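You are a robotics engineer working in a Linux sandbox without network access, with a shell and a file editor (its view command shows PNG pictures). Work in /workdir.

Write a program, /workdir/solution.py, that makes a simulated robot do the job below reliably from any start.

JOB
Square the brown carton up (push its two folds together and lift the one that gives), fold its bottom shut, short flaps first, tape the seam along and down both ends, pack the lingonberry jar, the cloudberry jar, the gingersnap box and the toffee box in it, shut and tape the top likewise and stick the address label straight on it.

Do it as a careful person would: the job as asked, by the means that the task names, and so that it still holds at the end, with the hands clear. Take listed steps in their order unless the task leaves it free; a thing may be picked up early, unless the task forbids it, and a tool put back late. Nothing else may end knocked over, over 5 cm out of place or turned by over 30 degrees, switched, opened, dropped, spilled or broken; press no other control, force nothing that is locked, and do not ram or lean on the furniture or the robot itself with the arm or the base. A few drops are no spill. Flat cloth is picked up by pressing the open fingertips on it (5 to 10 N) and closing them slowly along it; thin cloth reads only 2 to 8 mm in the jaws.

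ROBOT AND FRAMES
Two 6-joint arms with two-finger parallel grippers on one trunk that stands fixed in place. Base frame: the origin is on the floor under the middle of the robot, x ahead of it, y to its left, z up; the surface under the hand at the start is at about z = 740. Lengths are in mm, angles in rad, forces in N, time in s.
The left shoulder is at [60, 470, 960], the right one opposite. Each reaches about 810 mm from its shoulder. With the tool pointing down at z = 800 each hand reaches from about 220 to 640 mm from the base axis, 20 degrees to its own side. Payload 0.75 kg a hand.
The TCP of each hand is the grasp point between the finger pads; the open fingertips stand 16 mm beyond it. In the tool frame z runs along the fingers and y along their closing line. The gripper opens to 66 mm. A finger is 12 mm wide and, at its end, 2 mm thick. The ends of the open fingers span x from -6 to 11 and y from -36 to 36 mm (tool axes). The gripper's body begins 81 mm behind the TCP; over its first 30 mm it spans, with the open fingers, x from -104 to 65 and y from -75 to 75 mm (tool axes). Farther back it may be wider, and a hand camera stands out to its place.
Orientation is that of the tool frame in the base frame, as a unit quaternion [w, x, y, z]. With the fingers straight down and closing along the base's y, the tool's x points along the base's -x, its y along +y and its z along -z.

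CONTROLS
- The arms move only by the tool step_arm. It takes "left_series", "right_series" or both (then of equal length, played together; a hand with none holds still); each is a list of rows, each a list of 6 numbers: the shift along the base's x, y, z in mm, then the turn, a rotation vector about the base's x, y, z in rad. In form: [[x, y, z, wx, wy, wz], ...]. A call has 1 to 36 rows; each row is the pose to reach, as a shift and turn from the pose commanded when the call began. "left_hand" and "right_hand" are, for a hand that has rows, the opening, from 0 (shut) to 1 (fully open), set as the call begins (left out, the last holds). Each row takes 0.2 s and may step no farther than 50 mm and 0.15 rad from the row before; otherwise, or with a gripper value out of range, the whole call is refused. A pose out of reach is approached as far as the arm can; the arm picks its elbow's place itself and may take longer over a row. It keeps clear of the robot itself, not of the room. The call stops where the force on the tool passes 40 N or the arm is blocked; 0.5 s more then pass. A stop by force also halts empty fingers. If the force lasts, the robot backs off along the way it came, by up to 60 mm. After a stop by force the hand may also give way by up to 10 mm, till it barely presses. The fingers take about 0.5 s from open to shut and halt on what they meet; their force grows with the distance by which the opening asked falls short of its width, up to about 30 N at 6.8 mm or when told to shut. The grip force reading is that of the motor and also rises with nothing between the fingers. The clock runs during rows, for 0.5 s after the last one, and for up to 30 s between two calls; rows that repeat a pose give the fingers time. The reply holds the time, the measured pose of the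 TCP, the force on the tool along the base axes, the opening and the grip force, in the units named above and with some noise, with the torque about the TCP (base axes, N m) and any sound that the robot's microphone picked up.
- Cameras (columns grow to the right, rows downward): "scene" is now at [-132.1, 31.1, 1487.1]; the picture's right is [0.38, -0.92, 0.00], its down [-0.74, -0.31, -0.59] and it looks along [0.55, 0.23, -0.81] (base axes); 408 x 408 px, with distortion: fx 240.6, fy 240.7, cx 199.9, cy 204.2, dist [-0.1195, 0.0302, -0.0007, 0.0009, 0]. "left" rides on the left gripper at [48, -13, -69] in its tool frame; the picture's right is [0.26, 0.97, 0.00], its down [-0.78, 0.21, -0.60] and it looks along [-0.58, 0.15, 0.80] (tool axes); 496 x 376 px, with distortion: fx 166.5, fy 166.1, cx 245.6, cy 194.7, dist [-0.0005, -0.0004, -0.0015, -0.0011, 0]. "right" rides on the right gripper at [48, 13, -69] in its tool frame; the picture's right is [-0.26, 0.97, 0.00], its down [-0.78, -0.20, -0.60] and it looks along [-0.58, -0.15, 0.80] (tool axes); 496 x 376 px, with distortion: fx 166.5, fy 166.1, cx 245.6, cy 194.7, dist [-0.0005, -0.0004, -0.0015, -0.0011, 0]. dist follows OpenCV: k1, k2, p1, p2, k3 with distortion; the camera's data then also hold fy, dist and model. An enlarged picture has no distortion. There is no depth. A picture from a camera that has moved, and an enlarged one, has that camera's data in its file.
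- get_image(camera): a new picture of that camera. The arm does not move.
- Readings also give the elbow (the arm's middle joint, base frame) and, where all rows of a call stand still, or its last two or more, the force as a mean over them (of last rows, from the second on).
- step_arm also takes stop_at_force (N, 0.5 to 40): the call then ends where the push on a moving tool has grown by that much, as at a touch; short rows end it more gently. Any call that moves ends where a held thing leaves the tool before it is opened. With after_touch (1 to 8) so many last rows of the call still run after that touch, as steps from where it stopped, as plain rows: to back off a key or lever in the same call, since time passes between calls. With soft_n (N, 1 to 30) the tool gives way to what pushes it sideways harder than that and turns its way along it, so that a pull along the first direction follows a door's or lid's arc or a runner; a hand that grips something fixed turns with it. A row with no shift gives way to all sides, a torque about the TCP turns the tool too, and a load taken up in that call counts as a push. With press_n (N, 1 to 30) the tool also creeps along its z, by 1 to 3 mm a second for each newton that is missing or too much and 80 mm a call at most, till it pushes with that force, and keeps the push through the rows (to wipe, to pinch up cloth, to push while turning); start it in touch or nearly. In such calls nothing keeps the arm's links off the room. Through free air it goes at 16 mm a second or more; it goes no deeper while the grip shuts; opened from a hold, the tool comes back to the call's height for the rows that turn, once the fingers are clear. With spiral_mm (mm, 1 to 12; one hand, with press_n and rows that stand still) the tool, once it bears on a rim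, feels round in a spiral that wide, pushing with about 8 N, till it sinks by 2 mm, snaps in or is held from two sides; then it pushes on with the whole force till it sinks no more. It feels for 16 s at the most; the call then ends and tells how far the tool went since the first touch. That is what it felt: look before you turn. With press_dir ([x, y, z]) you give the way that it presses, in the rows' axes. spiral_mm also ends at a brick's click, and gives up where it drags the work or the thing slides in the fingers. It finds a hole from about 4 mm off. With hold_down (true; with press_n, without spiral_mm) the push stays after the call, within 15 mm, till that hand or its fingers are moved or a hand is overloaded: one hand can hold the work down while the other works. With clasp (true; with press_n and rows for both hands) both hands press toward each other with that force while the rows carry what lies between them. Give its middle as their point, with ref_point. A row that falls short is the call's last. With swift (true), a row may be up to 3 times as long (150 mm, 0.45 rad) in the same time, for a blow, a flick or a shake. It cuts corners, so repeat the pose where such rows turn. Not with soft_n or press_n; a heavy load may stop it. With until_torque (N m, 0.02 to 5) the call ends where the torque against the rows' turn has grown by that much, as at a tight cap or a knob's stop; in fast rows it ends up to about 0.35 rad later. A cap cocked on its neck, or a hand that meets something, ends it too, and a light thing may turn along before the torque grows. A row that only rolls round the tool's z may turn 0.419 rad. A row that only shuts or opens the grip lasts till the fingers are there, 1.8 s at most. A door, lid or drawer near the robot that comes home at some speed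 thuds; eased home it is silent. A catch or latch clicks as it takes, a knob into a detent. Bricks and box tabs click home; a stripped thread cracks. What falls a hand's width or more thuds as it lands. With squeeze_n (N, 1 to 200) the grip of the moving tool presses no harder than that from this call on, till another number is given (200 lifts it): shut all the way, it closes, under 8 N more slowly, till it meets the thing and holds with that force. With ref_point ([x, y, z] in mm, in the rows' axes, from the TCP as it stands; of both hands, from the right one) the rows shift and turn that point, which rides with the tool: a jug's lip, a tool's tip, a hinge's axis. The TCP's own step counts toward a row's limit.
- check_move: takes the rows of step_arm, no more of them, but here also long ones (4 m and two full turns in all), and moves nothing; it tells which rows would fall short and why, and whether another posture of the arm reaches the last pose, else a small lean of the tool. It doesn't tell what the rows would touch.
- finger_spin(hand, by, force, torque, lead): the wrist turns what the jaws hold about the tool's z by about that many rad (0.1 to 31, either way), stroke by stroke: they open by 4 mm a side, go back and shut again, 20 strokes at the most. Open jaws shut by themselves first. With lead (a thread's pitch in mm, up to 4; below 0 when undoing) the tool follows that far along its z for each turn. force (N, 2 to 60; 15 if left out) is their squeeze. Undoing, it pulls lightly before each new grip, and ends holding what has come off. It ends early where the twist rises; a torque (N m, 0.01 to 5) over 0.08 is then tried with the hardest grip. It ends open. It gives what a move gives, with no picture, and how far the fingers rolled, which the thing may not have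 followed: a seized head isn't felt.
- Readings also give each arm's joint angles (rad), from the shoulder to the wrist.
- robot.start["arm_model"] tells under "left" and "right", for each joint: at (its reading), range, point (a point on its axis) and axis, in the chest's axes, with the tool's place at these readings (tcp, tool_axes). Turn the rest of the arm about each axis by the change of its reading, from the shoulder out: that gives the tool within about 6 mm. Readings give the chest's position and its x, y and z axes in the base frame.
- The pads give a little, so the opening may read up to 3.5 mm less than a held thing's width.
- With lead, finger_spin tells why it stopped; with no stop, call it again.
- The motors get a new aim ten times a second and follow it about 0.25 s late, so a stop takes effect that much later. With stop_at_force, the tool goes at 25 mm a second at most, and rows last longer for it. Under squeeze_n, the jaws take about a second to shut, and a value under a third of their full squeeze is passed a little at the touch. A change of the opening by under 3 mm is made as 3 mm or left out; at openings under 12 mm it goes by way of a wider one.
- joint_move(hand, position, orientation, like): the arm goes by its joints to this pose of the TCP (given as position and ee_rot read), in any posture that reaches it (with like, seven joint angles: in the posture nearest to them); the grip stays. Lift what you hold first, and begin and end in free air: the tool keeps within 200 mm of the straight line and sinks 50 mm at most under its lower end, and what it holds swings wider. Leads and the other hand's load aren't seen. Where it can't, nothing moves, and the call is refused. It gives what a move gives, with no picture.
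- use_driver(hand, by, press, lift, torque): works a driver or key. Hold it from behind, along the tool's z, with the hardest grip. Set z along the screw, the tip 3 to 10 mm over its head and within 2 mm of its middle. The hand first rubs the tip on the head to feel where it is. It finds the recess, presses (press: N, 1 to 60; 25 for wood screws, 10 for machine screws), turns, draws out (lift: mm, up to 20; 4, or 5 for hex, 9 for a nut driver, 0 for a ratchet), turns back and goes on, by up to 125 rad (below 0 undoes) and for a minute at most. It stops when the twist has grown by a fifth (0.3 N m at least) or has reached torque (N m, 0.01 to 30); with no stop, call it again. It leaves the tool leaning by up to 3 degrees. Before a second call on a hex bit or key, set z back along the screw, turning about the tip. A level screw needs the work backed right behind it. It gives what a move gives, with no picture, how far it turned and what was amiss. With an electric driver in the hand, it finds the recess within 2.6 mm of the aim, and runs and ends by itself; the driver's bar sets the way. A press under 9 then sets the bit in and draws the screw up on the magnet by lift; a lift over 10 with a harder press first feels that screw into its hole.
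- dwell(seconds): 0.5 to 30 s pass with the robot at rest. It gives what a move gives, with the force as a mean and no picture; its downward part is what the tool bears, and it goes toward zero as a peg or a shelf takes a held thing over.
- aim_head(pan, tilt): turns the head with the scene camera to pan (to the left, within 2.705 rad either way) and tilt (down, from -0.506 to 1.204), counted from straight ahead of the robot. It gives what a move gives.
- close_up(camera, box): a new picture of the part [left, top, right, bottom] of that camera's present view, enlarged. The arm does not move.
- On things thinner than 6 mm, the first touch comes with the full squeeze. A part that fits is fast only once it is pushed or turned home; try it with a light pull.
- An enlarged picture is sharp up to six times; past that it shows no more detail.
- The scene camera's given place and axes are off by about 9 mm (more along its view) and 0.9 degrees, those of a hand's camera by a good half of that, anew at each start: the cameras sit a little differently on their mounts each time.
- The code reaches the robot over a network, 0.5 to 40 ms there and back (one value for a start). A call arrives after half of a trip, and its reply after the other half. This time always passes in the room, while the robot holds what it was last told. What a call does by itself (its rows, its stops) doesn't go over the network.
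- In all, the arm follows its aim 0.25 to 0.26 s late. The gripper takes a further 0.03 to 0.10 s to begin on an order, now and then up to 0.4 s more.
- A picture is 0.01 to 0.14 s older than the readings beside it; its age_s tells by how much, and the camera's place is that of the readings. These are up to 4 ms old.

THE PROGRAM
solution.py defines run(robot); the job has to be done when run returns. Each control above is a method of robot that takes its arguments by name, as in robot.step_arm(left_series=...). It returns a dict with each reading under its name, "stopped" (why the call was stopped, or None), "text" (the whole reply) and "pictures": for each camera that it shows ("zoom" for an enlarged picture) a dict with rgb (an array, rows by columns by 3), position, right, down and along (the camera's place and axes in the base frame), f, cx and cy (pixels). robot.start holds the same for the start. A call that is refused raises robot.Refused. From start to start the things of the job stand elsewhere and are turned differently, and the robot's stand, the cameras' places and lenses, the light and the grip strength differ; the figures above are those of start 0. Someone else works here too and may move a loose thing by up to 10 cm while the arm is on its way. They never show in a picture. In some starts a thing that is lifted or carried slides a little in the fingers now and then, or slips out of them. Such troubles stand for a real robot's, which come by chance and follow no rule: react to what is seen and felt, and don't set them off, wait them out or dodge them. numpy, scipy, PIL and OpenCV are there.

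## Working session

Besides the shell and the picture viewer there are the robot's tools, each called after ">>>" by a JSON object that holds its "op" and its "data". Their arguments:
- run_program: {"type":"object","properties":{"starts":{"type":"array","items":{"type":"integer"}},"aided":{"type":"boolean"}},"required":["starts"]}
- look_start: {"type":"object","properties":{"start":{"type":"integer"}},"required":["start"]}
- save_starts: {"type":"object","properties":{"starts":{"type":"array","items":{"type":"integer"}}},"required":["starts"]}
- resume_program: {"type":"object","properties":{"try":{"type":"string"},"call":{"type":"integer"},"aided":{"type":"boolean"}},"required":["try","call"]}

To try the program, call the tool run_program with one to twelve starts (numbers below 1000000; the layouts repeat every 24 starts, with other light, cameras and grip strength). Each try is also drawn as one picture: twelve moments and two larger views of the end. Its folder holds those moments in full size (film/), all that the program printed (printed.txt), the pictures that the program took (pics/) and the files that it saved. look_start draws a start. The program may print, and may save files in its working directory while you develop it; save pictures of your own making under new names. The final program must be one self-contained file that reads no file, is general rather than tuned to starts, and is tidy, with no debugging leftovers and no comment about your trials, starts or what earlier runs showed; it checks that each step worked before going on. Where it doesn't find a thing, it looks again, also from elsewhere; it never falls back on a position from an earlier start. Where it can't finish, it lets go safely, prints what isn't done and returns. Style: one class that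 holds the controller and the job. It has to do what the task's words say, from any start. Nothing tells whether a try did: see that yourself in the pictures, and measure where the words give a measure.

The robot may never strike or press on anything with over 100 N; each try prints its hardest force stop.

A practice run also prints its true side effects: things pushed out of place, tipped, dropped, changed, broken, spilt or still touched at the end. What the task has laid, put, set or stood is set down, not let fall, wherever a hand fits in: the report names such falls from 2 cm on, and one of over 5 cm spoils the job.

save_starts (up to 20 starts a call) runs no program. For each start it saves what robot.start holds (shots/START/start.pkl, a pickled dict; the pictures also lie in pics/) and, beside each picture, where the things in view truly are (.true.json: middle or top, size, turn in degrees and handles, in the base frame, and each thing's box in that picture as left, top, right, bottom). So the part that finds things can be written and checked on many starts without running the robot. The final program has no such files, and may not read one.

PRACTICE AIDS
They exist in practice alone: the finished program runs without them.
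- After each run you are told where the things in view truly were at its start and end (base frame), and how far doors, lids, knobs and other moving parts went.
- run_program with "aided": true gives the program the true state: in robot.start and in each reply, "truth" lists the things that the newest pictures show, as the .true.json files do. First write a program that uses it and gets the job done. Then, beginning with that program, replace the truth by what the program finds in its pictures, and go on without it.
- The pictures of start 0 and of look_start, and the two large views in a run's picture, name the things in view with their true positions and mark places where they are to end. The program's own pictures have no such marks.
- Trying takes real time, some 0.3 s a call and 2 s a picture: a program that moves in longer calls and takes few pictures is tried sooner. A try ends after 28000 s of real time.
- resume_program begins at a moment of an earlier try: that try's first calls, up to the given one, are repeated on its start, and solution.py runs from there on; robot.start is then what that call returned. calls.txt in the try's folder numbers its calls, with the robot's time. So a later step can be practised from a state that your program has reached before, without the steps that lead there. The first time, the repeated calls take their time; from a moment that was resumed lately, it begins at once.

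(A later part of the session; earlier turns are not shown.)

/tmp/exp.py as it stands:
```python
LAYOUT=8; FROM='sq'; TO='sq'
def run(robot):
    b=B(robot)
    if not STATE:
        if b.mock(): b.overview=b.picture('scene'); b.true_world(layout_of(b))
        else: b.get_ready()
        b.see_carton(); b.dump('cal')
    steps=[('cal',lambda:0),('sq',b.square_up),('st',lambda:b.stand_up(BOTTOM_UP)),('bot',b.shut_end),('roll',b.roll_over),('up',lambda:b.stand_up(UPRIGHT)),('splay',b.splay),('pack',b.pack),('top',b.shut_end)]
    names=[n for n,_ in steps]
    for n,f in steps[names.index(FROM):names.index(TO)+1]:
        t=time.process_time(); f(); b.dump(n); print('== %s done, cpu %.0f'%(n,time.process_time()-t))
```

```bash
cd /workdir/dev && ls -la && wc -l c*.py dev.py mock.py f1.py go.sh && cat go.sh && cat f1.py && cat dev.py
```

```text
total 13696
drwxr-xr-x 3 agent agent    4096 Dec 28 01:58 .
drwxr-xr-x 8 agent agent    4096 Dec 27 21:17 ..
-rw-r--r-- 1 agent agent  189666 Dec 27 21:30 007_start20.pkl
-rw-r--r-- 1 agent agent  160902 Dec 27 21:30 007_start8.pkl
-rw-r--r-- 1 agent agent    2709 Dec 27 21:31 a.txt
-rw-r--r-- 1 agent agent    2719 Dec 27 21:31 b.txt
-rw-r--r-- 1 agent agent    9989 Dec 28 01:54 c0_geom.py
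-rw-r--r-- 1 agent agent    8819 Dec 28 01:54 c1_motion.py
-rw-r--r-- 1 agent agent    9534 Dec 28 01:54 c2_cal.py
-rw-r--r-- 1 agent agent   11622 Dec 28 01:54 c3_plan.py
-rw-r--r-- 1 agent agent   24230 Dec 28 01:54 c4_shape.py
-rw-r--r-- 1 agent agent   15577 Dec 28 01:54 c5_job.py
-rw-r--r-- 1 agent agent   13308 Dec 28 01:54 c6_see.py
-rw-r--r-- 1 agent agent    3372 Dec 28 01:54 cal.py
-rw-r--r-- 1 agent agent 2515692 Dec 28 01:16 cal8.pkl
-rw-r--r-- 1 agent agent   12342 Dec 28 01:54 dev.py
-rw-r--r-- 1 agent agent  504921 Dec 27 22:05 drag16.pkl
-rw-r--r-- 1 agent agent 2515663 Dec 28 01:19 drag55.pkl
-rw-r--r-- 1 agent agent    1338 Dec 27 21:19 e1.py
-rw-r--r-- 1 agent agent    1643 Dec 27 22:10 e10.py
-rw-r--r-- 1 agent agent    1769 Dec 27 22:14 e11.py
-rw-r--r-- 1 agent agent     747 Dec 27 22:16 e12.py
-rw-r--r-- 1 agent agent    1274 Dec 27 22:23 e13.py
-rw-r--r-- 1 agent agent    1478 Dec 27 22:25 e14.py
-rw-r--r-- 1 agent agent    1322 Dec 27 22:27 e15.py
-rw-r--r-- 1 agent agent    1482 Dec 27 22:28 e16.py
-rw-r--r-- 1 agent agent    1084 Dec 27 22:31 e17.py
-rw-r--r-- 1 agent agent    1207 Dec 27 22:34 e18.py
-rw-r--r-- 1 agent agent    2596 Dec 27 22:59 e19.py
-rw-r--r-- 1 agent agent    1376 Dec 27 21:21 e2.py
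-rw-r--r-- 1 agent agent    1190 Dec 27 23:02 e20.py
-rw-r--r-- 1 agent agent    1278 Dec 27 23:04 e21.py
-rw-r--r-- 1 agent agent    1555 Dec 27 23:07 e22.py
-rw-r--r-- 1 agent agent    2399 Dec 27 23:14 e23.py
-rw-r--r-- 1 agent agent    1242 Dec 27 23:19 e24.py
-rw-r--r-- 1 agent agent     770 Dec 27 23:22 e25.py
-rw-r--r-- 1 agent agent    1934 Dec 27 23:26 e26.py
-rw-r--r-- 1 agent agent    1285 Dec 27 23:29 e27.py
-rw-r--r-- 1 agent agent    1830 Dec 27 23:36 e28.py
-rw-r--r-- 1 agent agent     978 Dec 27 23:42 e29.py
-rw-r--r-- 1 agent agent    1108 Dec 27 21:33 e3.py
-rw-r--r-- 1 agent agent    1596 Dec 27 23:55 e30.py
-rw-r--r-- 1 agent agent    1949 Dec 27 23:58 e31.py
-rw-r--r-- 1 agent agent     386 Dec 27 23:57 e32.py
-rw-r--r-- 1 agent agent     652 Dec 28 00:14 e33.py
-rw-r--r-- 1 agent agent    2859 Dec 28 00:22 e34.py
-rw-r--r-- 1 agent agent    1128 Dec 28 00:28 e35.py
-rw-r--r-- 1 agent agent     423 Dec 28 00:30 e36.py
-rw-r--r-- 1 agent agent     551 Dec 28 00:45 e37.py
-rw-r--r-- 1 agent agent     899 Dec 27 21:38 e4.py
-rw-r--r-- 1 agent agent    1713 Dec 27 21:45 e5.py
-rw-r--r-- 1 agent agent    1663 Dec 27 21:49 e7.py
-rw-r--r-- 1 agent agent     968 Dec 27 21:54 e8.py
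-rw-r--r-- 1 agent agent    2085 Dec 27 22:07 e9.py
-rw-r--r-- 1 agent agent     598 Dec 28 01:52 f1.py
-rw-r--r-- 1 agent agent    1415 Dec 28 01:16 f2.py
-rw-r--r-- 1 agent agent    1868 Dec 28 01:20 f3.py
-rw-r--r-- 1 agent agent    1491 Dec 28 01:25 f4.py
-rw-r--r-- 1 agent agent    1191 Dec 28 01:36 f5.py
-rw-r--r-- 1 agent agent    2993 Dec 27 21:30 fit.py
-rw-r--r-- 1 agent agent  512487 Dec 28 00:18 folded49.pkl
-rw-r--r-- 1 agent agent     768 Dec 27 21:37 fr.py
-rwxr-xr-x 1 agent agent     171 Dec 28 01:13 go.sh
-rw-r--r-- 1 agent agent  505374 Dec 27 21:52 grip13.pkl
-rw-r--r-- 1 agent agent  505932 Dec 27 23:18 hold36.pkl
-rw-r--r-- 1 agent agent  506106 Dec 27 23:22 hover37.pkl
-rw-r--r-- 1 agent agent    1731 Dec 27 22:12 lay.py
-rwxr-xr-x 1 agent agent     210 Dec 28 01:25 lg.sh
-rw-r--r-- 1 agent agent    5872 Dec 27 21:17 lib.py
-rw-r--r-- 1 agent agent  518595 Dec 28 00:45 mid52.pkl
-rwxr-xr-x 1 agent agent     973 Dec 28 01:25 mk.py
-rwxr-xr-x 1 agent agent     100 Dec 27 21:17 mk.sh
-rwxr-xr-x 1 agent agent    2771 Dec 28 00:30 mock.py
-rw-r--r-- 1 agent agent    1265 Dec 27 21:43 mont.py
drwxr-xr-x 2 agent agent    4096 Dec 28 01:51 old
-rw-r--r-- 1 agent agent     475 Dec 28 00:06 p1.py
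-rw-r--r-- 1 agent agent     652 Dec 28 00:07 p2.py
-rw-r--r-- 1 agent agent    1255 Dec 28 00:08 p3.py
-rw-r--r-- 1 agent agent    1123 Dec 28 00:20 p4.py
-rw-r--r-- 1 agent agent     780 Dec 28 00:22 p5.py
-rw-r--r-- 1 agent agent    1987 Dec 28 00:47 p6.py
-rw-r--r-- 1 agent agent     805 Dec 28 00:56 p7.py
-rw-r--r-- 1 agent agent     708 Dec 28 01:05 p8.py
-rw-r--r-- 1 agent agent    1037 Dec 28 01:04 p9.py
-rw-r--r-- 1 agent agent     884 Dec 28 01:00 plot.py
-rw-r--r-- 1 agent agent  506854 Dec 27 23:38 pre41.pkl
-rw-r--r-- 1 agent agent  514906 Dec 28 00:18 ready49.pkl
-rw-r--r-- 1 agent agent  505906 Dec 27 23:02 sf32.pkl
-rw-r--r-- 1 agent agent  505940 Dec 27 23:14 sf35.pkl
-rwxr-xr-x 1 agent agent     133 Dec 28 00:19 sn.sh
-rw-r--r-- 1 agent agent  505806 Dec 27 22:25 sq24.pkl
-rw-r--r-- 1 agent agent    1121 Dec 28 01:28 st.py
-rw-r--r-- 1 agent agent    1051 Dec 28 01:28 st2.py
-rw-r--r-- 1 agent agent    2302 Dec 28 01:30 st3.py
-rw-r--r-- 1 agent agent  505825 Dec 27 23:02 st32.pkl
-rw-r--r-- 1 agent agent    2509 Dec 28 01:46 st4.py
-rw-r--r-- 1 agent agent    3484 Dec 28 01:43 st5.py
-rw-r--r-- 1 agent agent    3344 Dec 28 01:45 st6.py
-rw-r--r-- 1 agent agent    2517 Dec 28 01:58 st7.py
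-rw-r--r-- 1 agent agent     741 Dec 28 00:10 sv.py
-rw-r--r-- 1 agent agent     867 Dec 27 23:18 t1.py
-rw-r--r-- 1 agent agent     756 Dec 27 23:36 t2.py
-rw-r--r-- 1 agent agent     662 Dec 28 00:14 t3.py
-rw-r--r-- 1 agent agent     635 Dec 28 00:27 t4.py
-rw-r--r-- 1 agent agent  505302 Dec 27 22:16 t80.pkl
-rw-r--r-- 1 agent agent  506145 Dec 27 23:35 taped40.pkl
-rw-r--r-- 1 agent agent     832 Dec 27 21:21 tools.py
-rw-r--r-- 1 agent agent  506106 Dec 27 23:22 top37.pkl
-rw-r--r-- 1 agent agent    1722 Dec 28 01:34 tp.py
-rw-r--r-- 1 agent agent    1006 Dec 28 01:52 v1.py
-rw-r--r-- 1 agent agent  505965 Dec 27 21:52 vert13.pkl
-rw-r--r-- 1 agent agent    3361 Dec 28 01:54 wt.py
-rw-r--r-- 1 agent agent    2940 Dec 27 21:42 xv.py
   267 c0_geom.py
   184 c1_motion.py
   148 c2_cal.py
   197 c3_plan.py
   409 c4_shape.py
   322 c5_job.py
   221 c6_see.py
    60 cal.py
   155 dev.py
    49 mock.py
    10 f1.py
     3 go.sh
  2025 total
#!/bin/bash
# go.sh exp.py layout from to [state]
(echo "LAYOUT=$2; FROM='$3'; TO='$4'"; cat /workdir/dev/$1) > /tmp/exp.py; cd /workdir/dev; python3 mk.py /tmp/exp.py $5
def run(robot):
    b=B(robot)
    if not STATE:
        if b.mock(): b.overview=b.picture('scene'); b.true_world(layout_of(b))
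        else: b.get_ready()
        b.see_carton(); b.dump('cal')
    steps=[('cal',lambda:0),('sq',b.square_up),('st',lambda:b.stand_up(BOTTOM_UP)),('bot',b.shut_end),('roll',b.roll_over),('up',lambda:b.stand_up(UPRIGHT)),('splay',b.splay),('pack',b.pack),('top',b.shut_end)]
    names=[n for n,_ in steps]
    for n,f in steps[names.index(FROM):names.index(TO)+1]:
        t=time.process_time(); f(); b.dump(n); print('== %s done, cpu %.0f'%(n,time.process_time()-t))
import pickle, time, json, os
np.set_printoptions(precision=1, suppress=True, linewidth=170)
class Dev:
    n=0
    def call(self,name,**k):
        self.n+=1
        r=super().call(name,**k)
        if not hasattr(self,'truth'): self.truth={}
        self.take_truth(r)
        if r.get('stopped'): print('STOP',self.n,r['stopped'])
        for l in r['text'].split('\n'):
            if not l.startswith(('time_s','left_','right_','chest','head pan','left joints','right joints','picture','truth','taken','stops so far','stopped in')) and 'times; it has' not in l and l.strip() and name!='check_move': print('  >>',self.n,l[:200])
        return r
    def take_truth(self,r):
        if r.get('truth'):
            self.fresh=set()
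            for t in r['truth']:
                k=t['name'].replace('brown carton ','').replace('brown ',''); self.truth[k]=t; self.fresh.add(k)
    def free_way(self,hand,goal,*a):
        t=time.time(); w=super().free_way(hand,goal,*a)
        if getattr(self,'verbose',0) or time.time()-t>3: print('   way',hand,'%.1fs'%(time.time()-t),*[np.degrees(q).round().astype(int) for q in [self.aim[hand]]+w])
        return w
    def show(self,*hs,tag=''):
        for h in hs:
            p,R=self.pose(h)
            print(self.n,tag,h[0],'p',p,'lag',self.lag(h),'rot',np.degrees(turn_of(self.aimed(h)[1]@R.T)),'F',np.round(self.reading[h+'_ft_force']),'w',self.width(h),self.reading[h+'_gripper_force'])
    def cs(self,tag=''):
        ab=lambda k:''.join(w[:2] if i==0 else w[0].upper() for i,w in enumerate(k.split()))
        c=self.truth.get('carton') if 'carton' in self.fresh else None
        print(self.n,tag,'%.0fs'%self.reading['time_s'],c and (c['centre'],c['yaw'],c['tilt']),' '.join('%s=%d'%(ab(k),t['now']) for k,t in sorted(self.truth.items()) if 'now' in t and k in self.fresh))
    def dump(self,name):
        pickle.dump({k:v for k,v in self.__dict__.items() if k not in('robot','reading','heard','ties','log')},open(name+'.pkl','wb')); print('saved',name,'at call',self.n)
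    def snap(self,P,span=450,name=None):
        """scene close-up around a point"""
        if getattr(self,'head',None)!=tuple(self.reading['head pan, tilt']) or not hasattr(self,'ov'):
            self.ov=self.picture('scene'); self.head=tuple(self.reading['head pan, tilt'])
        v=self.corrected('scene',self.ov); u=project(v,P)[0]; r=span/2*v['f']/np.linalg.norm(P-v['position'])
        u=np.clip(u,r+1,407-r)
        z=self.corrected('scene',self.enlarged('scene',(u[0]-r,u[1]-r,u[0]+r,u[1]+r)))
        if name: cv2.imwrite('s%03d_%s.png'%(self.n,name),z['rgb'][...,::-1])
        return z

tcp=lambda tip,R:(tip-16*R[:,2],R)
def gun(roller,travel,theta,dip=0,pinch=vec(-38,-18,-7)):
    t=rz(travel)[:,0]; c,s=math.cos(math.radians(theta)),math.sin(math.radians(theta))
    x=-c*UP-s*t; y=-c*t+s*UP; G=np.column_stack([x,y,np.cross(x,y)])
    return roller+G@(pinch-vec(141.5,-50.5,0)), G@ry(-dip)@DOWN
def gun_truth(b):
    g=b.truth['blue tape gun']
    if not g['handles']: return vec(0,0,0),np.eye(3)
    C=vec(*g['centre']); d=unit(vec(*g['handles'][0])-C); y=b.pose('right')[1][:,1]
    z=unit(np.cross(-d,y)); G=np.column_stack([-d,np.cross(z,-d),z])@rz(-math.degrees(math.atan2(18,94)))
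    return C+G@vec(141.5,-50.5,0),G
def gun_show(b,tag=''):
    r,G=gun_truth(b); p,R=b.pose('right')
    print('    roller',r,'in hand',R.T@(r-p),'twist',np.degrees(turn_of(R.T@G@DOWN)),'qlag',(b.aim['right']-b.joints('right'))*1000,[ (k,v) for k,v in b.truth.items() if 'tape' in k and 'gun' not in k])
def at(point,R,local): return point-R@np.asarray(local,float),R
def cframe(b):
    c=b.truth['carton']; O=vec(*c['centre'][:2],TABLE); Rc=rz(c['yaw']); return (lambda x,y,z:O+Rc@vec(x,y,z)),c['yaw']
def cpose(b):
    """carton axes (x along the long walls, y toward the top flaps, z from front wall to back wall) and the front wall's centre"""
    T=b.truth; c=vec(*T['carton']['centre']); g=lambda k:vec(*T[k]['centre'])
    return c
def flaps(b,tag=''):
    b.picture('scene'); b.cs(tag)
def sframe(b):
    """standing carton: W(x along, y across, z) about its middle"""
    c=b.truth['carton']; yaw=c['yaw']; t=b.truth['right wall']['now'] if 'right wall' in b.fresh else b.truth['left wall']['now']
    up=1 if c['centre'][2]>830 else -1
    O=vec(*c['centre'][:2],TABLE)+rz(yaw)@vec(70*math.cos(math.radians(t)),up*71.75,0)
    return (lambda x,y,z:O+rz(yaw)@vec(x,y,z)),yaw
def gun_grasp(b):
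    b.picture('scene')
    if type(b.robot).__name__=='Mock': return getattr(b,'grasp',None) or (vec(-159,-31,111),ry(38.3)@DOWN)
    r,G=gun_truth(b); p,R=b.pose('right'); b.grasp=(R.T@(r-p),R.T@G); return b.grasp
def gun2(grasp,roller,travel,theta):
    t=rz(travel)[:,0]; c,s=math.cos(math.radians(theta)),math.sin(math.radians(theta))
    x=-c*UP-s*t; y=-c*t+s*UP; R=np.column_stack([x,y,np.cross(x,y)])@grasp[1].T
    return roller-R@grasp[0],R
def gun_rel(b,W,yaw,tag=''):
    r,G=gun_truth(b); p,R=b.pose('right'); Y=rz(yaw); T=b.truth; g=Y.T@G
    print(b.n,tag,'roller',Y.T@(r-W(0,0,0)),'phi %.0f side %.0f skew %.0f'%(math.degrees(math.atan2(g[0,0],-g[2,0])),math.degrees(math.asin(g[2,2])),math.degrees(math.asin(g[0,2]))),'inhand',R.T@(r-p),'lag',b.lag('right'),'F',np.round(Y.T@b.reading['right_ft_force']),'w',b.width('right'),'| cart',T['carton']['centre'],T['carton']['yaw'],T['carton']['tilt'],[T[k+' bottom flap']['now'] for k in('front','back')],[(k,v) for k,v in T.items() if 'tape' in k and 'gun' not in k])

LEAF={0:(175,116,318,117),1:(241,96,385,83),2:(185,92,325,71),3:(218,71,362,50),4:(215,94,357,80),5:(216,85,357,86),6:(218,64,358,80),7:(234,104,378,84),8:(233,55,372,90),9:(215,87,357,89),10:(210,107,348,81),11:(184,105,322,122),12:(172,100,307,128),13:(255,103,395,77),14:(176,52,318,75),15:(217,113,355,96),16:(253,88,394,98),17:(215,107,355,103),18:(162,81,302,63),19:(166,85,306,104),20:(230,78,370,80),21:(250,52,395,53),22:(235,82,376,101),23:(172,65,312,78)}
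class Truth:
    """perception stand-ins"""
    def note(s,name,score,frame):
        k={'label':'address label','gun':'blue tape gun','board':'preserve board'}.get(name,name); t=s.truth.get(k)
        if 'jar' in k and t: t=min([s.truth[j] for j in ITEMS[2:]],key=lambda t:np.linalg.norm(frame[0]-t['centre']))
        if s.joint_error['left'].any(): print('  ',name[:8],'%.2f'%score,*([(frame[0]-t['centre'])[:2],'' if 'jar' in k else round(wrap(yaw_of(frame)-t['yaw'],180),1)] if t else [frame[0][:2]]),end='\n' if name==ITEMS[3] else ';')
    def mock(s): return type(s.robot).__name__=='Mock'
    def true_world(s,i):
        T=s.truth; fr=lambda t:(vec(*t['centre']),rz(t['yaw']))
        s.set_thing('board',fr(T['preserve board'])); s.things['label']=fr(T['address label'])
        s.things.update({k:fr(T[k]) for k in ITEMS})
        for k in ITEMS: s.world[k]=item_boxes(k,s.things[k])
        if 'address label' in T: s.world['label']=placed(fr(T['address label']),[block((-60,-35,-75),(60,85,0)),block((-38,-57,-2),(38,0,0))])
        s.things['gun']=fr(T['blue tape gun']); s.world['gun']=placed(s.things['gun'],GUN)
        u=LEAF[i]; p,q=vec(900-3*u[1],700-3*u[0],TABLE),vec(900-3*u[3],700-3*u[2],TABLE)
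        s.world['leaflet']=placed(((p+q)/2,rz(bearing(q-p))@rx(-15)),[block((-215,0,0),(215,20,280))])
    def true_carton(s):
        T=s.truth; c=T['carton']; yaw=c['yaw']; x,y,z=c['centre']
        t=[T[k]['now'] for k in('right wall','left wall') if k in s.fresh] or [T.get('left wall',{'now':88})['now']]; t=t[0]
        now=lambda k,e:T.get('%s %s flap'%(k,e),{'now':0})['now']
        if c['tilt']<45: return lying_carton(x,y,yaw,t)
        if c['tilt']>135:
            o=vec(x,y,0)+rz(yaw)@vec(70*cos(t),0,0); k=lying_carton(*(o-rz(yaw)@vec(70*cos(t),0,0))[:2],yaw,t,True); k['upper']=vec(*[now(a,'top') for a in('back','right','front','left')]); return k
        up=1 if z>830 else -1; o=vec(x,y,0)+rz(yaw)@vec(70*cos(t),up*71.75,0)
        if up>0: return standing_carton(o[0],o[1],yaw,BOTTOM_UP,[now(a,'bottom') for a in('front','right','back','left')],t)
        return standing_carton(o[0],o[1],yaw,UPRIGHT,[now(a,'top') for a in('back','right','front','left')],180-t)
    def record(s,tag,P,span=430):
        z=s.snap(P,span,tag); s.picture('scene') if 0 else 0
        if not s.mock(): pickle.dump(dict(tag=tag,view=z,truth={k:dict(v) for k,v in s.truth.items()},fresh=set(s.fresh),prior=getattr(s,'carton',None),q={h:s.joints(h) for h in HANDS},open={h:s.width(h) for h in HANDS},grasp=s.grasp,world=dict(s.world)),open('d%03d_%s.pkl'%(s.n,tag),'wb'))
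    def probe(s,tag):
        s.picture('scene'); s.record(tag,s.carton['frame'][0]); s.cs(tag); print('    lag',s.lag('left'),s.lag('right'))
    def see_items(s,name=None):
        s.picture('scene')
        if s.mock(): return
        for k in ITEMS:
            if k in s.fresh: t=s.truth[k]; s.things[k]=vec(*t['centre']),rz(t['yaw']); s.world[k]=item_boxes(k,s.things[k])
        if name: print('   in carton',name,name in s.fresh,relative(s.carton['floor'],s.things[name])[0],round(yaw_of(relative(s.carton['floor'],s.things[name]))),s.truth[name]['tilt'])
    def see_carton(s):
        s.picture('scene')
        if s.mock(): s.set_carton(getattr(s,'carton',None) or s.true_carton()); return
        fr=set(s.fresh); c=s.true_carton(); s.record('carton',c['frame'][0]); s.fresh=fr; s.set_carton(c); print(s.n,'%.0fs carton'%s.reading['time_s'],c['floor'][0][:2],round(bearing(c['floor'][1][:,0])),'tilt',s.truth['carton']['tilt'],'lean',c['lean'],c['upper'])
    def see_gun(s):
        s.picture('scene'); g=s.truth['blue tape gun']; s.things['gun']=vec(*g['centre']),rz(g['yaw']); s.world['gun']=placed(s.things['gun'],GUN); print(s.n,'gun',g['centre'],g['yaw'],g['tilt'])
    def true_grasp(s):
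        s.picture('scene')
        if s.mock(): return GUN_GRASP
        g=s.truth['blue tape gun']; C=vec(*g['centre']); d=unit(vec(*g['handles'][0])-C); p,R=s.pose('right'); y=R@GUN_GRASP[1][:,1]
        z=unit(np.cross(-d,y)); G=np.column_stack([-d,np.cross(z,-d),z])@rz(-math.degrees(math.atan2(18,94)))
        return relative((p,R),(C,G))
    def see_grasp(s):
        s.grasp=s.true_grasp(); s.held['right']=placed(s.grasp,GUN); s.show_grasp(s.grasp)
    def show_grasp(s,g,tag=''):
        print(s.n,tag,'grasp: roller',g[0]+g[1]@ROLLER,'turn',np.degrees(turn_of(g[1]@GUN_GRASP[1].T)),'q',np.degrees(s.joints('right')).round(),'w',s.width('right'))
    def gun_rep(s,tag):
        g=s.true_grasp(); fl=s.carton['floor']; loc=lambda pose,g:relative(fl,within(within(pose,g),(ROLLER,np.eye(3))))
        t,r,a=loc(s.pose('right'),g),loc(s.pose('right'),s.grasp),loc(s.aimed('right'),s.grasp); c=s.carton if s.mock() else s.true_carton()
        print(s.n,tag,'aim',a[0],'read',r[0],'true',t[0],'phi %.0f side %.0f'%(math.degrees(math.atan2(t[1][0,0],-t[1][2,0])),math.degrees(math.asin(t[1][2,2]))),'| cart',relative(fl,c['floor'])[0][:2],round(bearing(c['floor'][1][:,0])),s.truth['carton']['tilt'],c['upper'][[0,2]])
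        s.log=getattr(s,'log',[])+[dict(tag=tag,aim=s.aim['right'].copy(),sent=s.sent['right'].copy(),read=s.read_joints('right'),err=s.joint_error['right'],slack=s.slack['right'].copy(),g=g,grasp=s.grasp,floor=fl,top=s.carton['top'],F=s.reading['right_ft_force'],T=s.reading['right_wrist_torque'])]
LAYC= {0: [434.0, 280.0], 1: [506.0, 215.0], 2: [508.0, 156.0], 3: [518.0, 107.0], 4: [507.0, 249.0], 5: [534.0, 130.0], 6: [517.0, 141.0], 7: [467.0, 62.0], 8: [518.0, 76.0], 9: [484.0, 130.0], 10: [458.0, 92.0], 11: [427.0, 140.0], 12: [446.0, 340.0], 13: [504.0, 106.0], 14: [529.0, 271.0], 15: [519.0, 170.0], 16: [474.0, 16.0], 17: [446.0, 111.0], 18: [515.0, 246.0], 19: [467.0, 262.0], 20: [537.0, 179.0], 21: [592.0, 36.0], 22: [520.0, 124.0], 23: [497.0, 199.0]}
def layout_of(b): return min(LAYC,key=lambda i:np.hypot(*(vec(*LAYC[i])-b.truth['address label']['centre'][:2])))
def quiet(f):
    def run(robot):
        import contextlib,traceback,sys
        if type(robot).__name__=='Mock': return f(robot)
        out=sys.stdout
        with open('log.txt','w',buffering=1) as o, contextlib.redirect_stdout(o):
            try: f(robot); print('END')
            except Exception as e:
                tb=traceback.extract_tb(e.__traceback__); print('EXC',repr(e),[(t.name,t.lineno) for t in tb][-5:])
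        print(''.join(open('log.txt').readlines()[-1:]))
    return run
```

```bash
cd /workdir/dev && cat c0_geom.py c1_motion.py
```

```text
import itertools
import math
import re

import cv2
import numpy as np
from scipy.optimize import least_squares
from scipy.spatial.transform import Rotation

HANDS = ('left', 'right')
SIDE = {'left': -1, 'right': 1}
OTHER = {'left': 'right', 'right': 'left'}
TABLE = 740.0
ITEMS = ('gingersnap box', 'toffee box', 'lingonberry jar', 'cloudberry jar')
UP = np.array([0.0, 0.0, 1.0])
DOWN = np.diag([-1.0, 1.0, -1.0])
FLANGE = np.array([[0.0, 0.0, 1.0], [0.0, 1.0, 0.0], [-1.0, 0.0, 0.0]])
JOINT_RANGE = np.array([[-3.054, 3.054], [-1.815, 1.221], [0.035, 3.106],
                        [-3.054, 3.054], [-1.832, 2.199], [-3.054, 3.054]])
TIP = 16.0                                  # fingertips beyond the TCP
TOE, HEEL = (-0.5, 0, TIP), (10.0, 0, TIP)  # the corners of their ends; the heel is on the camera's side


class Failed(Exception):
    """A step of the job can't be done."""


def vec(*values):
    return np.array(values, float)


def unit(v):
    return np.asarray(v, float) / np.linalg.norm(v)


def turn(rotvec):
    return cv2.Rodrigues(np.asarray(rotvec, float))[0]


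def turn_of(matrix):
    return Rotation.from_matrix(matrix).as_rotvec()


def about(axis, degrees):
    """Rotation matrices about a coordinate axis, for one angle or many."""
    angle = np.radians(degrees)
    i, j = (axis + 1) % 3, (axis + 2) % 3
    m = np.zeros(np.shape(angle) + (3, 3))
    m[..., axis, axis] = 1
    m[..., i, i] = m[..., j, j] = np.cos(angle)
    m[..., j, i] = np.sin(angle)
    m[..., i, j] = -m[..., j, i]
    return m


def rx(degrees):
    return about(0, degrees)


def ry(degrees):
    return about(1, degrees)


def rz(degrees):
    return about(2, degrees)


def cos(degrees):
    return math.cos(math.radians(degrees))


def sin(degrees):
    return math.sin(math.radians(degrees))


def bearing(v):
    return math.degrees(math.atan2(v[1], v[0]))


def wrap(degrees, period=360.0):
    return (degrees + period / 2) % period - period / 2


def tool(heading, dip=90.0, roll=0.0):
    """Tool axes for fingers that point along a heading, `dip` degrees below level.
    At roll 0 the jaws close sideways and the hand's camera is underneath."""
    return rz(heading) @ ry(dip - 90) @ DOWN @ rz(roll)


def reaching(point, axes, spot):
    """The tool pose that puts its `spot` (tool axes) at a point."""
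    return point - axes @ np.asarray(spot, float), axes


def raised(pose, by):
    return pose[0] + by * UP, pose[1]


def backed(pose, by):
    return pose[0] - by * pose[1][:, 2], pose[1]


def within(frame, pose):
    """A pose that is given in a frame (origin, axes), in the base frame."""
    return frame[0] + frame[1] @ pose[0], frame[1] @ pose[1]


def relative(frame, pose):
    return frame[1].T @ (pose[0] - frame[0]), frame[1].T @ pose[1]


def carrier(thing, grasp):
    """The tool pose that brings a held thing, which lies at `grasp` in the tool's frame, to a pose."""
    axes = thing[1] @ grasp[1].T
    return thing[0] - axes @ grasp[0], axes


def between(a, b, part):
    return a[0] + part * (b[0] - a[0]), turn(part * turn_of(b[1] @ a[1].T)) @ a[1]


def shoulder_of(hand):
    return vec(60, -470 * SIDE[hand], 960)


def arm_frames(hand, q):
    """Elbow, wrist, the axes of upper arm, forearm and rolled forearm, and the tool's axes."""
    a, side = np.degrees(q), SIDE[hand]
    upper = rz(side * a[..., 0]) @ ry(a[..., 1])
    fore = upper @ ry(a[..., 2] - 90)
    rolled = fore @ rx(side * a[..., 3])
    elbow = shoulder_of(hand) + upper @ vec(60, 0, 300)
    return elbow, elbow + 300 * fore[..., 0], upper, fore, rolled, rolled @ ry(a[..., 4]) @ rx(side * a[..., 5]) @ FLANGE


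def forward(hand, q):
    _, wrist, _, _, _, axes = arm_frames(hand, q)
    return wrist + 200 * axes[..., 2], axes


def inverse(hand, position, axes, bend):
    """Joint angles for tool poses, with the wrist bent to the side `bend`, and how far (in mm) they are from a limit."""
    w = position - 200 * axes[..., 2] - shoulder_of(hand)
    upper, crank, length = math.hypot(60, 300), math.atan2(60, 300), np.linalg.norm(w, axis=-1)
    span = np.clip(length, 50, upper + 299.9)
    yaw = np.arctan2(w[..., 1], w[..., 0])
    q2 = (np.arctan2(np.hypot(w[..., 0], w[..., 1]), w[..., 2]) - crank
          - np.arccos((upper**2 + span**2 - 9e4) / (2 * upper * span)))
    q3 = math.pi + crank - np.arccos((upper**2 + 9e4 - span**2) / (600 * upper))
    m = np.swapaxes(rz(np.degrees(yaw)) @ ry(np.degrees(q2 + q3) - 90), -1, -2) @ axes @ FLANGE.T
    q = np.stack([SIDE[hand] * yaw, q2, q3, SIDE[hand] * np.arctan2(bend * m[..., 1, 0], -bend * m[..., 2, 0]),
                  bend * np.arccos(np.clip(m[..., 0, 0], -1, 1)),
                  SIDE[hand] * np.arctan2(bend * m[..., 0, 1], bend * m[..., 0, 2])], axis=-1)
    free = np.minimum(q - JOINT_RANGE[:, 0], JOINT_RANGE[:, 1] - q).min(axis=-1)
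    return q, np.minimum(upper + 286 - length, 150 * np.minimum(free - 0.06, np.abs(q[..., 4]) - 0.1))


def subdivide(paths, stride, swing):
    """Poses along straight lines through each hand's poses, the hands in step: positions and axes."""
    length = max(len(p) for p in paths.values())
    lines = {}
    for hand, path in paths.items():
        path = list(path) + [path[-1]] * (length + (length == 1) - len(path))
        p, r = np.array([x[0] for x in path]), np.array([x[1] for x in path])
        lines[hand] = p, r, np.diff(p, axis=0), turn_of(r[1:] @ np.swapaxes(r[:-1], 1, 2))
    counts = np.max([np.maximum(np.linalg.norm(d, axis=1) / stride, np.linalg.norm(w, axis=1) / swing)
                     for _, _, d, w in lines.values()], axis=0)
    counts = np.maximum(1, np.ceil(counts - 1e-6)).astype(int)
    leg = np.r_[0, np.repeat(np.arange(len(counts)), counts)]
    part = np.concatenate([[0]] + [np.arange(1, n + 1) / n for n in counts])[:, None]
    return {h: (p[leg] + d[leg] * part, Rotation.from_rotvec(w[leg] * part).as_matrix() @ r[leg])
            for h, (p, r, d, w) in lines.items()}


def joint_axes(hand, q):
    """A point on each joint's axis, and the axes' directions."""
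    elbow, wrist, upper, fore, rolled, axes = arm_frames(hand, q)
    side, shoulder = SIDE[hand], shoulder_of(hand)
    return (np.array([shoulder, shoulder, elbow, wrist, wrist, wrist]),
            np.array([side * UP, upper[:, 1], upper[:, 1], side * fore[:, 0], rolled[:, 1], side * axes[:, 2]]))


def joint_torques(pivots, directions, point, force):
    """The torque (N m) of a force at a point about each joint."""
    return (np.cross(point - pivots, force) * directions).sum(axis=1) / 1000


def arm_weight(hand, q):
    pivots, directions = joint_axes(hand, q)
    shoulder, elbow, wrist = pivots[1:4]
    masses = ((0.8, shoulder + 0.7 * (elbow - shoulder), 1), (0.75, elbow + 0.6 * (wrist - elbow), 2),
              (0.72, wrist + forward(hand, q)[1] @ vec(-8, 0, 90), 5))
    return sum(joint_torques(pivots, directions, at, -9.81 * mass * UP) * (np.arange(6) <= link) for mass, at, link in masses)


def block(low, high):
    """A box as its middle, axes and half sizes."""
    low, high = vec(*low), vec(*high)
    return (low + high) / 2, np.eye(3), np.abs(high - low) / 2


def placed(frame, boxes):
    return [(*within(frame, b), b[2]) for b in boxes]


def skin(boxes, step):
    """Points on the faces of boxes."""
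    points = []
    for middle, axes, half in boxes:
        grid = np.stack(np.meshgrid(*[np.linspace(-1, 1, 2 + int(2 * h / step)) for h in half]), -1).reshape(-1, 3)
        points.append(middle + (grid[np.abs(grid).max(axis=1) > 0.999] * half) @ axes.T)
    return np.concatenate(points)


def gaps(points, boxes, far=60.0):
    """For each set of points its least distance from the boxes, below zero inside them."""
    least = np.full(len(points), far)
    low, high = points.min(axis=1), points.max(axis=1)
    for middle, axes, half in boxes:
        extent = np.abs(axes) @ half + far
        near = ((low < middle + extent) & (high > middle - extent)).all(axis=1)
        if near.any():
            d = np.abs((points[near] - middle) @ axes) - half
            outside = np.maximum(d, 0)
            distance = np.sqrt(np.einsum('ijk,ijk->ij', outside, outside))
            distance += np.minimum(np.maximum(np.maximum(d[..., 0], d[..., 1]), d[..., 2]), 0)
            least[near] = np.minimum(least[near], distance.min(axis=1))
    return least


def project(view, points):
    p = np.atleast_2d(points) - view['position']
    depth = np.maximum(p @ view['along'], 1e-3)
    x, y = p @ view['right'] / depth, p @ view['down'] / depth
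    if 'dist' in view:
        k1, k2, p1, p2, k3 = view['dist']
        r2 = np.minimum(x * x + y * y, 4.0)
        gain = 1 + r2 * (k1 + r2 * (k2 + r2 * k3))
        x, y = (x * gain + 2 * p1 * x * y + p2 * (r2 + 2 * x * x),
                y * gain + p1 * (r2 + 2 * y * y) + 2 * p2 * x * y)
    return np.column_stack([view['f'] * x + view['cx'], view.get('fy', view['f']) * y + view['cy']])


def rays(view, pixels):
    pixels = np.atleast_2d(np.asarray(pixels, float))
    n = (pixels - (view['cx'], view['cy'])) / (view['f'], view.get('fy', view['f']))
    if 'dist' in view:
        n = cv2.undistortPoints(n[:, None, :], np.eye(3), np.asarray(view['dist'], float))[:, 0, :]
    d = n[:, :1] * view['right'] + n[:, 1:] * view['down'] + view['along']
    return d / np.linalg.norm(d, axis=1, keepdims=True)


def on_level(view, pixels, z):
    d = rays(view, pixels)
    return view['position'] + d * ((z - view['position'][2]) / d[:, 2])[:, None]


def displaced(view, position, rotation):
    """The same picture, taken from `position` by the camera turned by `rotation`."""
    return {**view, 'position': position, **{k: rotation @ view[k] for k in ('right', 'down', 'along')}}


def resample(view, points):
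    """The picture's colours at a grid of points."""
    pixels = np.clip(project(view, points.reshape(-1, 3)), -50, 5000).astype(np.float32)
    return cv2.remap(view['rgb'], pixels.reshape(*points.shape[:2], 2), None, cv2.INTER_LINEAR)

class Motion:
    SAG = vec(0, -3.3, -1.1, 0, 0, 0) / 1000              # rad for each N m of the arm's weight
    RUB = vec(2.2, 7.0, 7.5, 3.0, 3.0, 2.6) / 1000        # rad that a joint trails its command
    GIVE = vec(4, 4, 6, 37, 37, 60) / 1000                # rad for each N m of a load
    RUB_LOADED = vec(0, 1.5, 0, 0, 0, 0) / 1000           # and more for each N m

    def init_motion(self, robot):
        self.robot = robot
        self.reading = robot.start
        self.joint_error = {h: np.zeros(6) for h in HANDS}
        self.mount_error = {c: np.zeros(6) for c in HANDS + ('scene',)}
        self.aim, self.sent, self.slack, self.trim = {}, {}, {}, {}
        self.grasp = None
        self.opening = {h: 66.0 for h in HANDS}
        self.held = {h: [] for h in HANDS}
        self.world, self.things, self.wood = {}, {}, {}
        for hand in HANDS:
            self.restart(hand)
            self.resync(hand)

    # ------------------------------------------------------------------ arms

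    def call(self, name, **arguments):
        reply = getattr(self.robot, name)(**arguments)
        if 'left_position' in reply:
            self.reading = reply
        return reply

    def heard(self):
        return ' '.join(line for line in self.reading['text'].splitlines() if line.startswith('heard'))

    def read_joints(self, hand):
        return np.delete(np.array(self.reading[hand + '_joint angles'], float), 2)

    def joints(self, hand):
        return self.read_joints(hand) + self.joint_error[hand]

    def pose(self, hand):
        return forward(hand, self.joints(hand))

    def aimed(self, hand):
        return forward(hand, self.aim[hand])

    def width(self, hand):
        return self.reading[hand + '_gripper_width']

    def restart(self, hand):
        """Take the arm's present pose as the commanded one."""
        self.aim[hand] = self.joints(hand)
        self.sent[hand] = self.read_joints(hand)
        self.slack[hand] = np.zeros(6)
        self.trim[hand] = np.zeros(6)

    def resync(self, hand):
        """In free air: reckon the commanded pose anew from the reading."""
        self.aim[hand] = self.joints(hand)
        self.trim[hand] = np.zeros(6)
        self.sent[hand] = self.order(hand, self.aim[hand])

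    def order(self, hand, q):
        """The joint command that brings the soft, rubbing joints to the true angles q."""
        self.slack[hand] = np.clip(self.slack[hand] + (q - self.aim[hand]) / 0.002, -1, 1)
        self.trim[hand] = self.trim[hand] * np.exp(-np.abs(q - self.aim[hand]) / 0.08)
        self.aim[hand] = q
        weight = arm_weight(hand, q)
        rubbing = self.slack[hand] * (self.RUB + self.RUB_LOADED * np.abs(weight))
        load = 0.0
        if hand == 'right' and self.grasp is not None:
            load = joint_torques(*joint_axes(hand, q), within(forward(hand, q), self.grasp)[0], -3.0 * UP)
        return q - self.joint_error[hand] + self.SAG * weight - self.GIVE * load + rubbing + self.trim[hand]

    def send(self, orders, grips=None, **options):
        """Play lists of joint commands; says whether the arms went through without a stop."""
        hands = list(orders)
        self.opening.update(grips or {})
        last = {h: self.sent[h] for h in hands}
        rows = []
        for step in zip(*orders.values()):
            step = dict(zip(hands, step))
            parts = max(self.row_count(h, last[h], step[h]) for h in hands)
            rows += [{h: last[h] + (step[h] - last[h]) * (k + 1) / parts for h in hands} for k in range(parts)]
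            last = step
        while rows:
            series = {h: [] for h in hands}
            begin = {h: forward(h, self.sent[h]) for h in hands}
            count = 0
            for row in rows[:36]:
                poses = {h: forward(h, row[h]) for h in hands}
                turns = {h: turn_of(poses[h][1] @ begin[h][1].T) for h in hands}
                if max(np.linalg.norm(t) for t in turns.values()) > 2.8:
                    break
                for h in hands:
                    series[h].append([float(v) for v in (*(poses[h][0] - begin[h][0]), *turns[h])])
                count += 1
            arguments = {h + '_series': series[h] for h in hands}
            arguments.update({h + '_hand': float(np.clip(w / 66.0, 0, 1)) for h, w in (grips or {}).items()})
            if self.call('step_arm', **arguments, **options)['stopped']:
                for h in hands:
                    self.restart(h)
                return False
            self.sent.update(rows[count - 1])
            rows = rows[count:]
            short = [h for h in hands if re.search(rf'{h} hand out of reach.*row {count}\b', self.reading['text'])]
            for h in short:
                self.resync(h)
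            if short:
                return False
        return True

    @staticmethod
    def row_count(hand, q0, q1):
        p, r = forward(hand, np.linspace(q0, q1, 7))
        turns = turn_of(r[1:] @ np.swapaxes(r[:-1], 1, 2))
        return max(1, math.ceil(6 * max(np.linalg.norm(np.diff(p, axis=0), axis=1).max() / 46,
                                        np.linalg.norm(turns, axis=1).max() / 0.138)))

    def play(self, tracks, grips=None, rest=0, **options):
        """Play lists of true joint angles, one list a hand; the shorter list waits at its end."""
        length = max(len(t) for t in tracks.values()) + rest
        orders = {h: [self.order(h, t[min(i, len(t) - 1)]) for i in range(length)] for h, t in tracks.items()}
        return self.send(orders, grips, **options)

    def trace(self, paths, stride=20.0, swing=0.09):
        """Joint tracks along straight lines through poses (position, axes), the hands in step."""
        tracks = {}
        for hand, poses in subdivide({h: [self.aimed(h), *p] for h, p in paths.items()}, stride, swing).items():
            track, room = inverse(hand, *poses, np.sign(self.aim[hand][4]))
            if room[1:].min() < min(-11, room[0] - 1) or np.abs(np.diff(track, axis=0)).max() > 1.2:
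                raise Failed(f'the {hand} hand cannot reach {np.round(paths[hand][-1][0])}')
            tracks[hand] = list(track[1:])
        return tracks

    def follow(self, paths, stride=20.0, swing=0.09, grips=None, **options):
        return self.play(self.trace(paths, stride, swing), grips, **options)

    def move(self, hand, position, axes=None, grip=None, **options):
        axes = self.aimed(hand)[1] if axes is None else axes
        return self.follow({hand: [(position, axes)]}, grips=None if grip is None else {hand: grip}, **options)

    def shift(self, hand, by, **options):
        return self.move(hand, self.aimed(hand)[0] + by, **options)

    def grip(self, grips, rows=3, **options):
        return self.send({h: [self.sent[h]] * rows for h in grips}, grips, **options)

    def lag(self, hand):
        """How far the TCP is behind its aim."""
        return self.aimed(hand)[0] - self.pose(hand)[0]

    def settle(self, *hands, within=1.0):
        """In free air: take out what is left between aim and reading."""
        for _ in range(3):
            off = [h for h in hands if np.linalg.norm(self.lag(h)) > within
                   or np.abs(self.aim[h] - self.joints(h)).max() > 0.012 * within]
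            if not off:
                return
            orders = {}
            for h in off:
                miss = self.aim[h] - self.joints(h)
                moving = np.abs(miss) > 0.0012
                self.trim[h] = self.trim[h] + np.where(moving, miss, 0)
                self.slack[h] = np.where(moving, np.sign(miss), self.slack[h])
                orders[h] = [self.order(h, self.aim[h])] * 2
            self.send(orders)

    # --------------------------------------------------------------- cameras

    def corrected(self, camera, picture, q=None, joint_error=None, mount=None):
        """A picture with its camera's true place."""
        mount = self.mount_error[camera] if mount is None else mount
        if camera == 'scene':
            axes = np.column_stack([picture['right'], picture['down'], picture['along']])
            return displaced(picture, picture['position'] + axes @ mount[:3], axes @ turn(mount[3:]) @ axes.T)
        q = self.read_joints(camera) if q is None else q
        joint_error = self.joint_error[camera] if joint_error is None else joint_error
        (p0, r0), (p1, r1) = forward(camera, q), forward(camera, q + joint_error)
        return displaced(picture, p1 + r1 @ (r0.T @ (picture['position'] - p0) + mount[:3]), r1 @ turn(mount[3:]) @ r0.T)

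    def picture(self, camera):
        return self.call('get_image', camera=camera)['pictures'][camera]

    def enlarged(self, camera, box):
        return self.call('close_up', camera=camera, box=[int(round(v)) for v in box])['pictures']['zoom']
```

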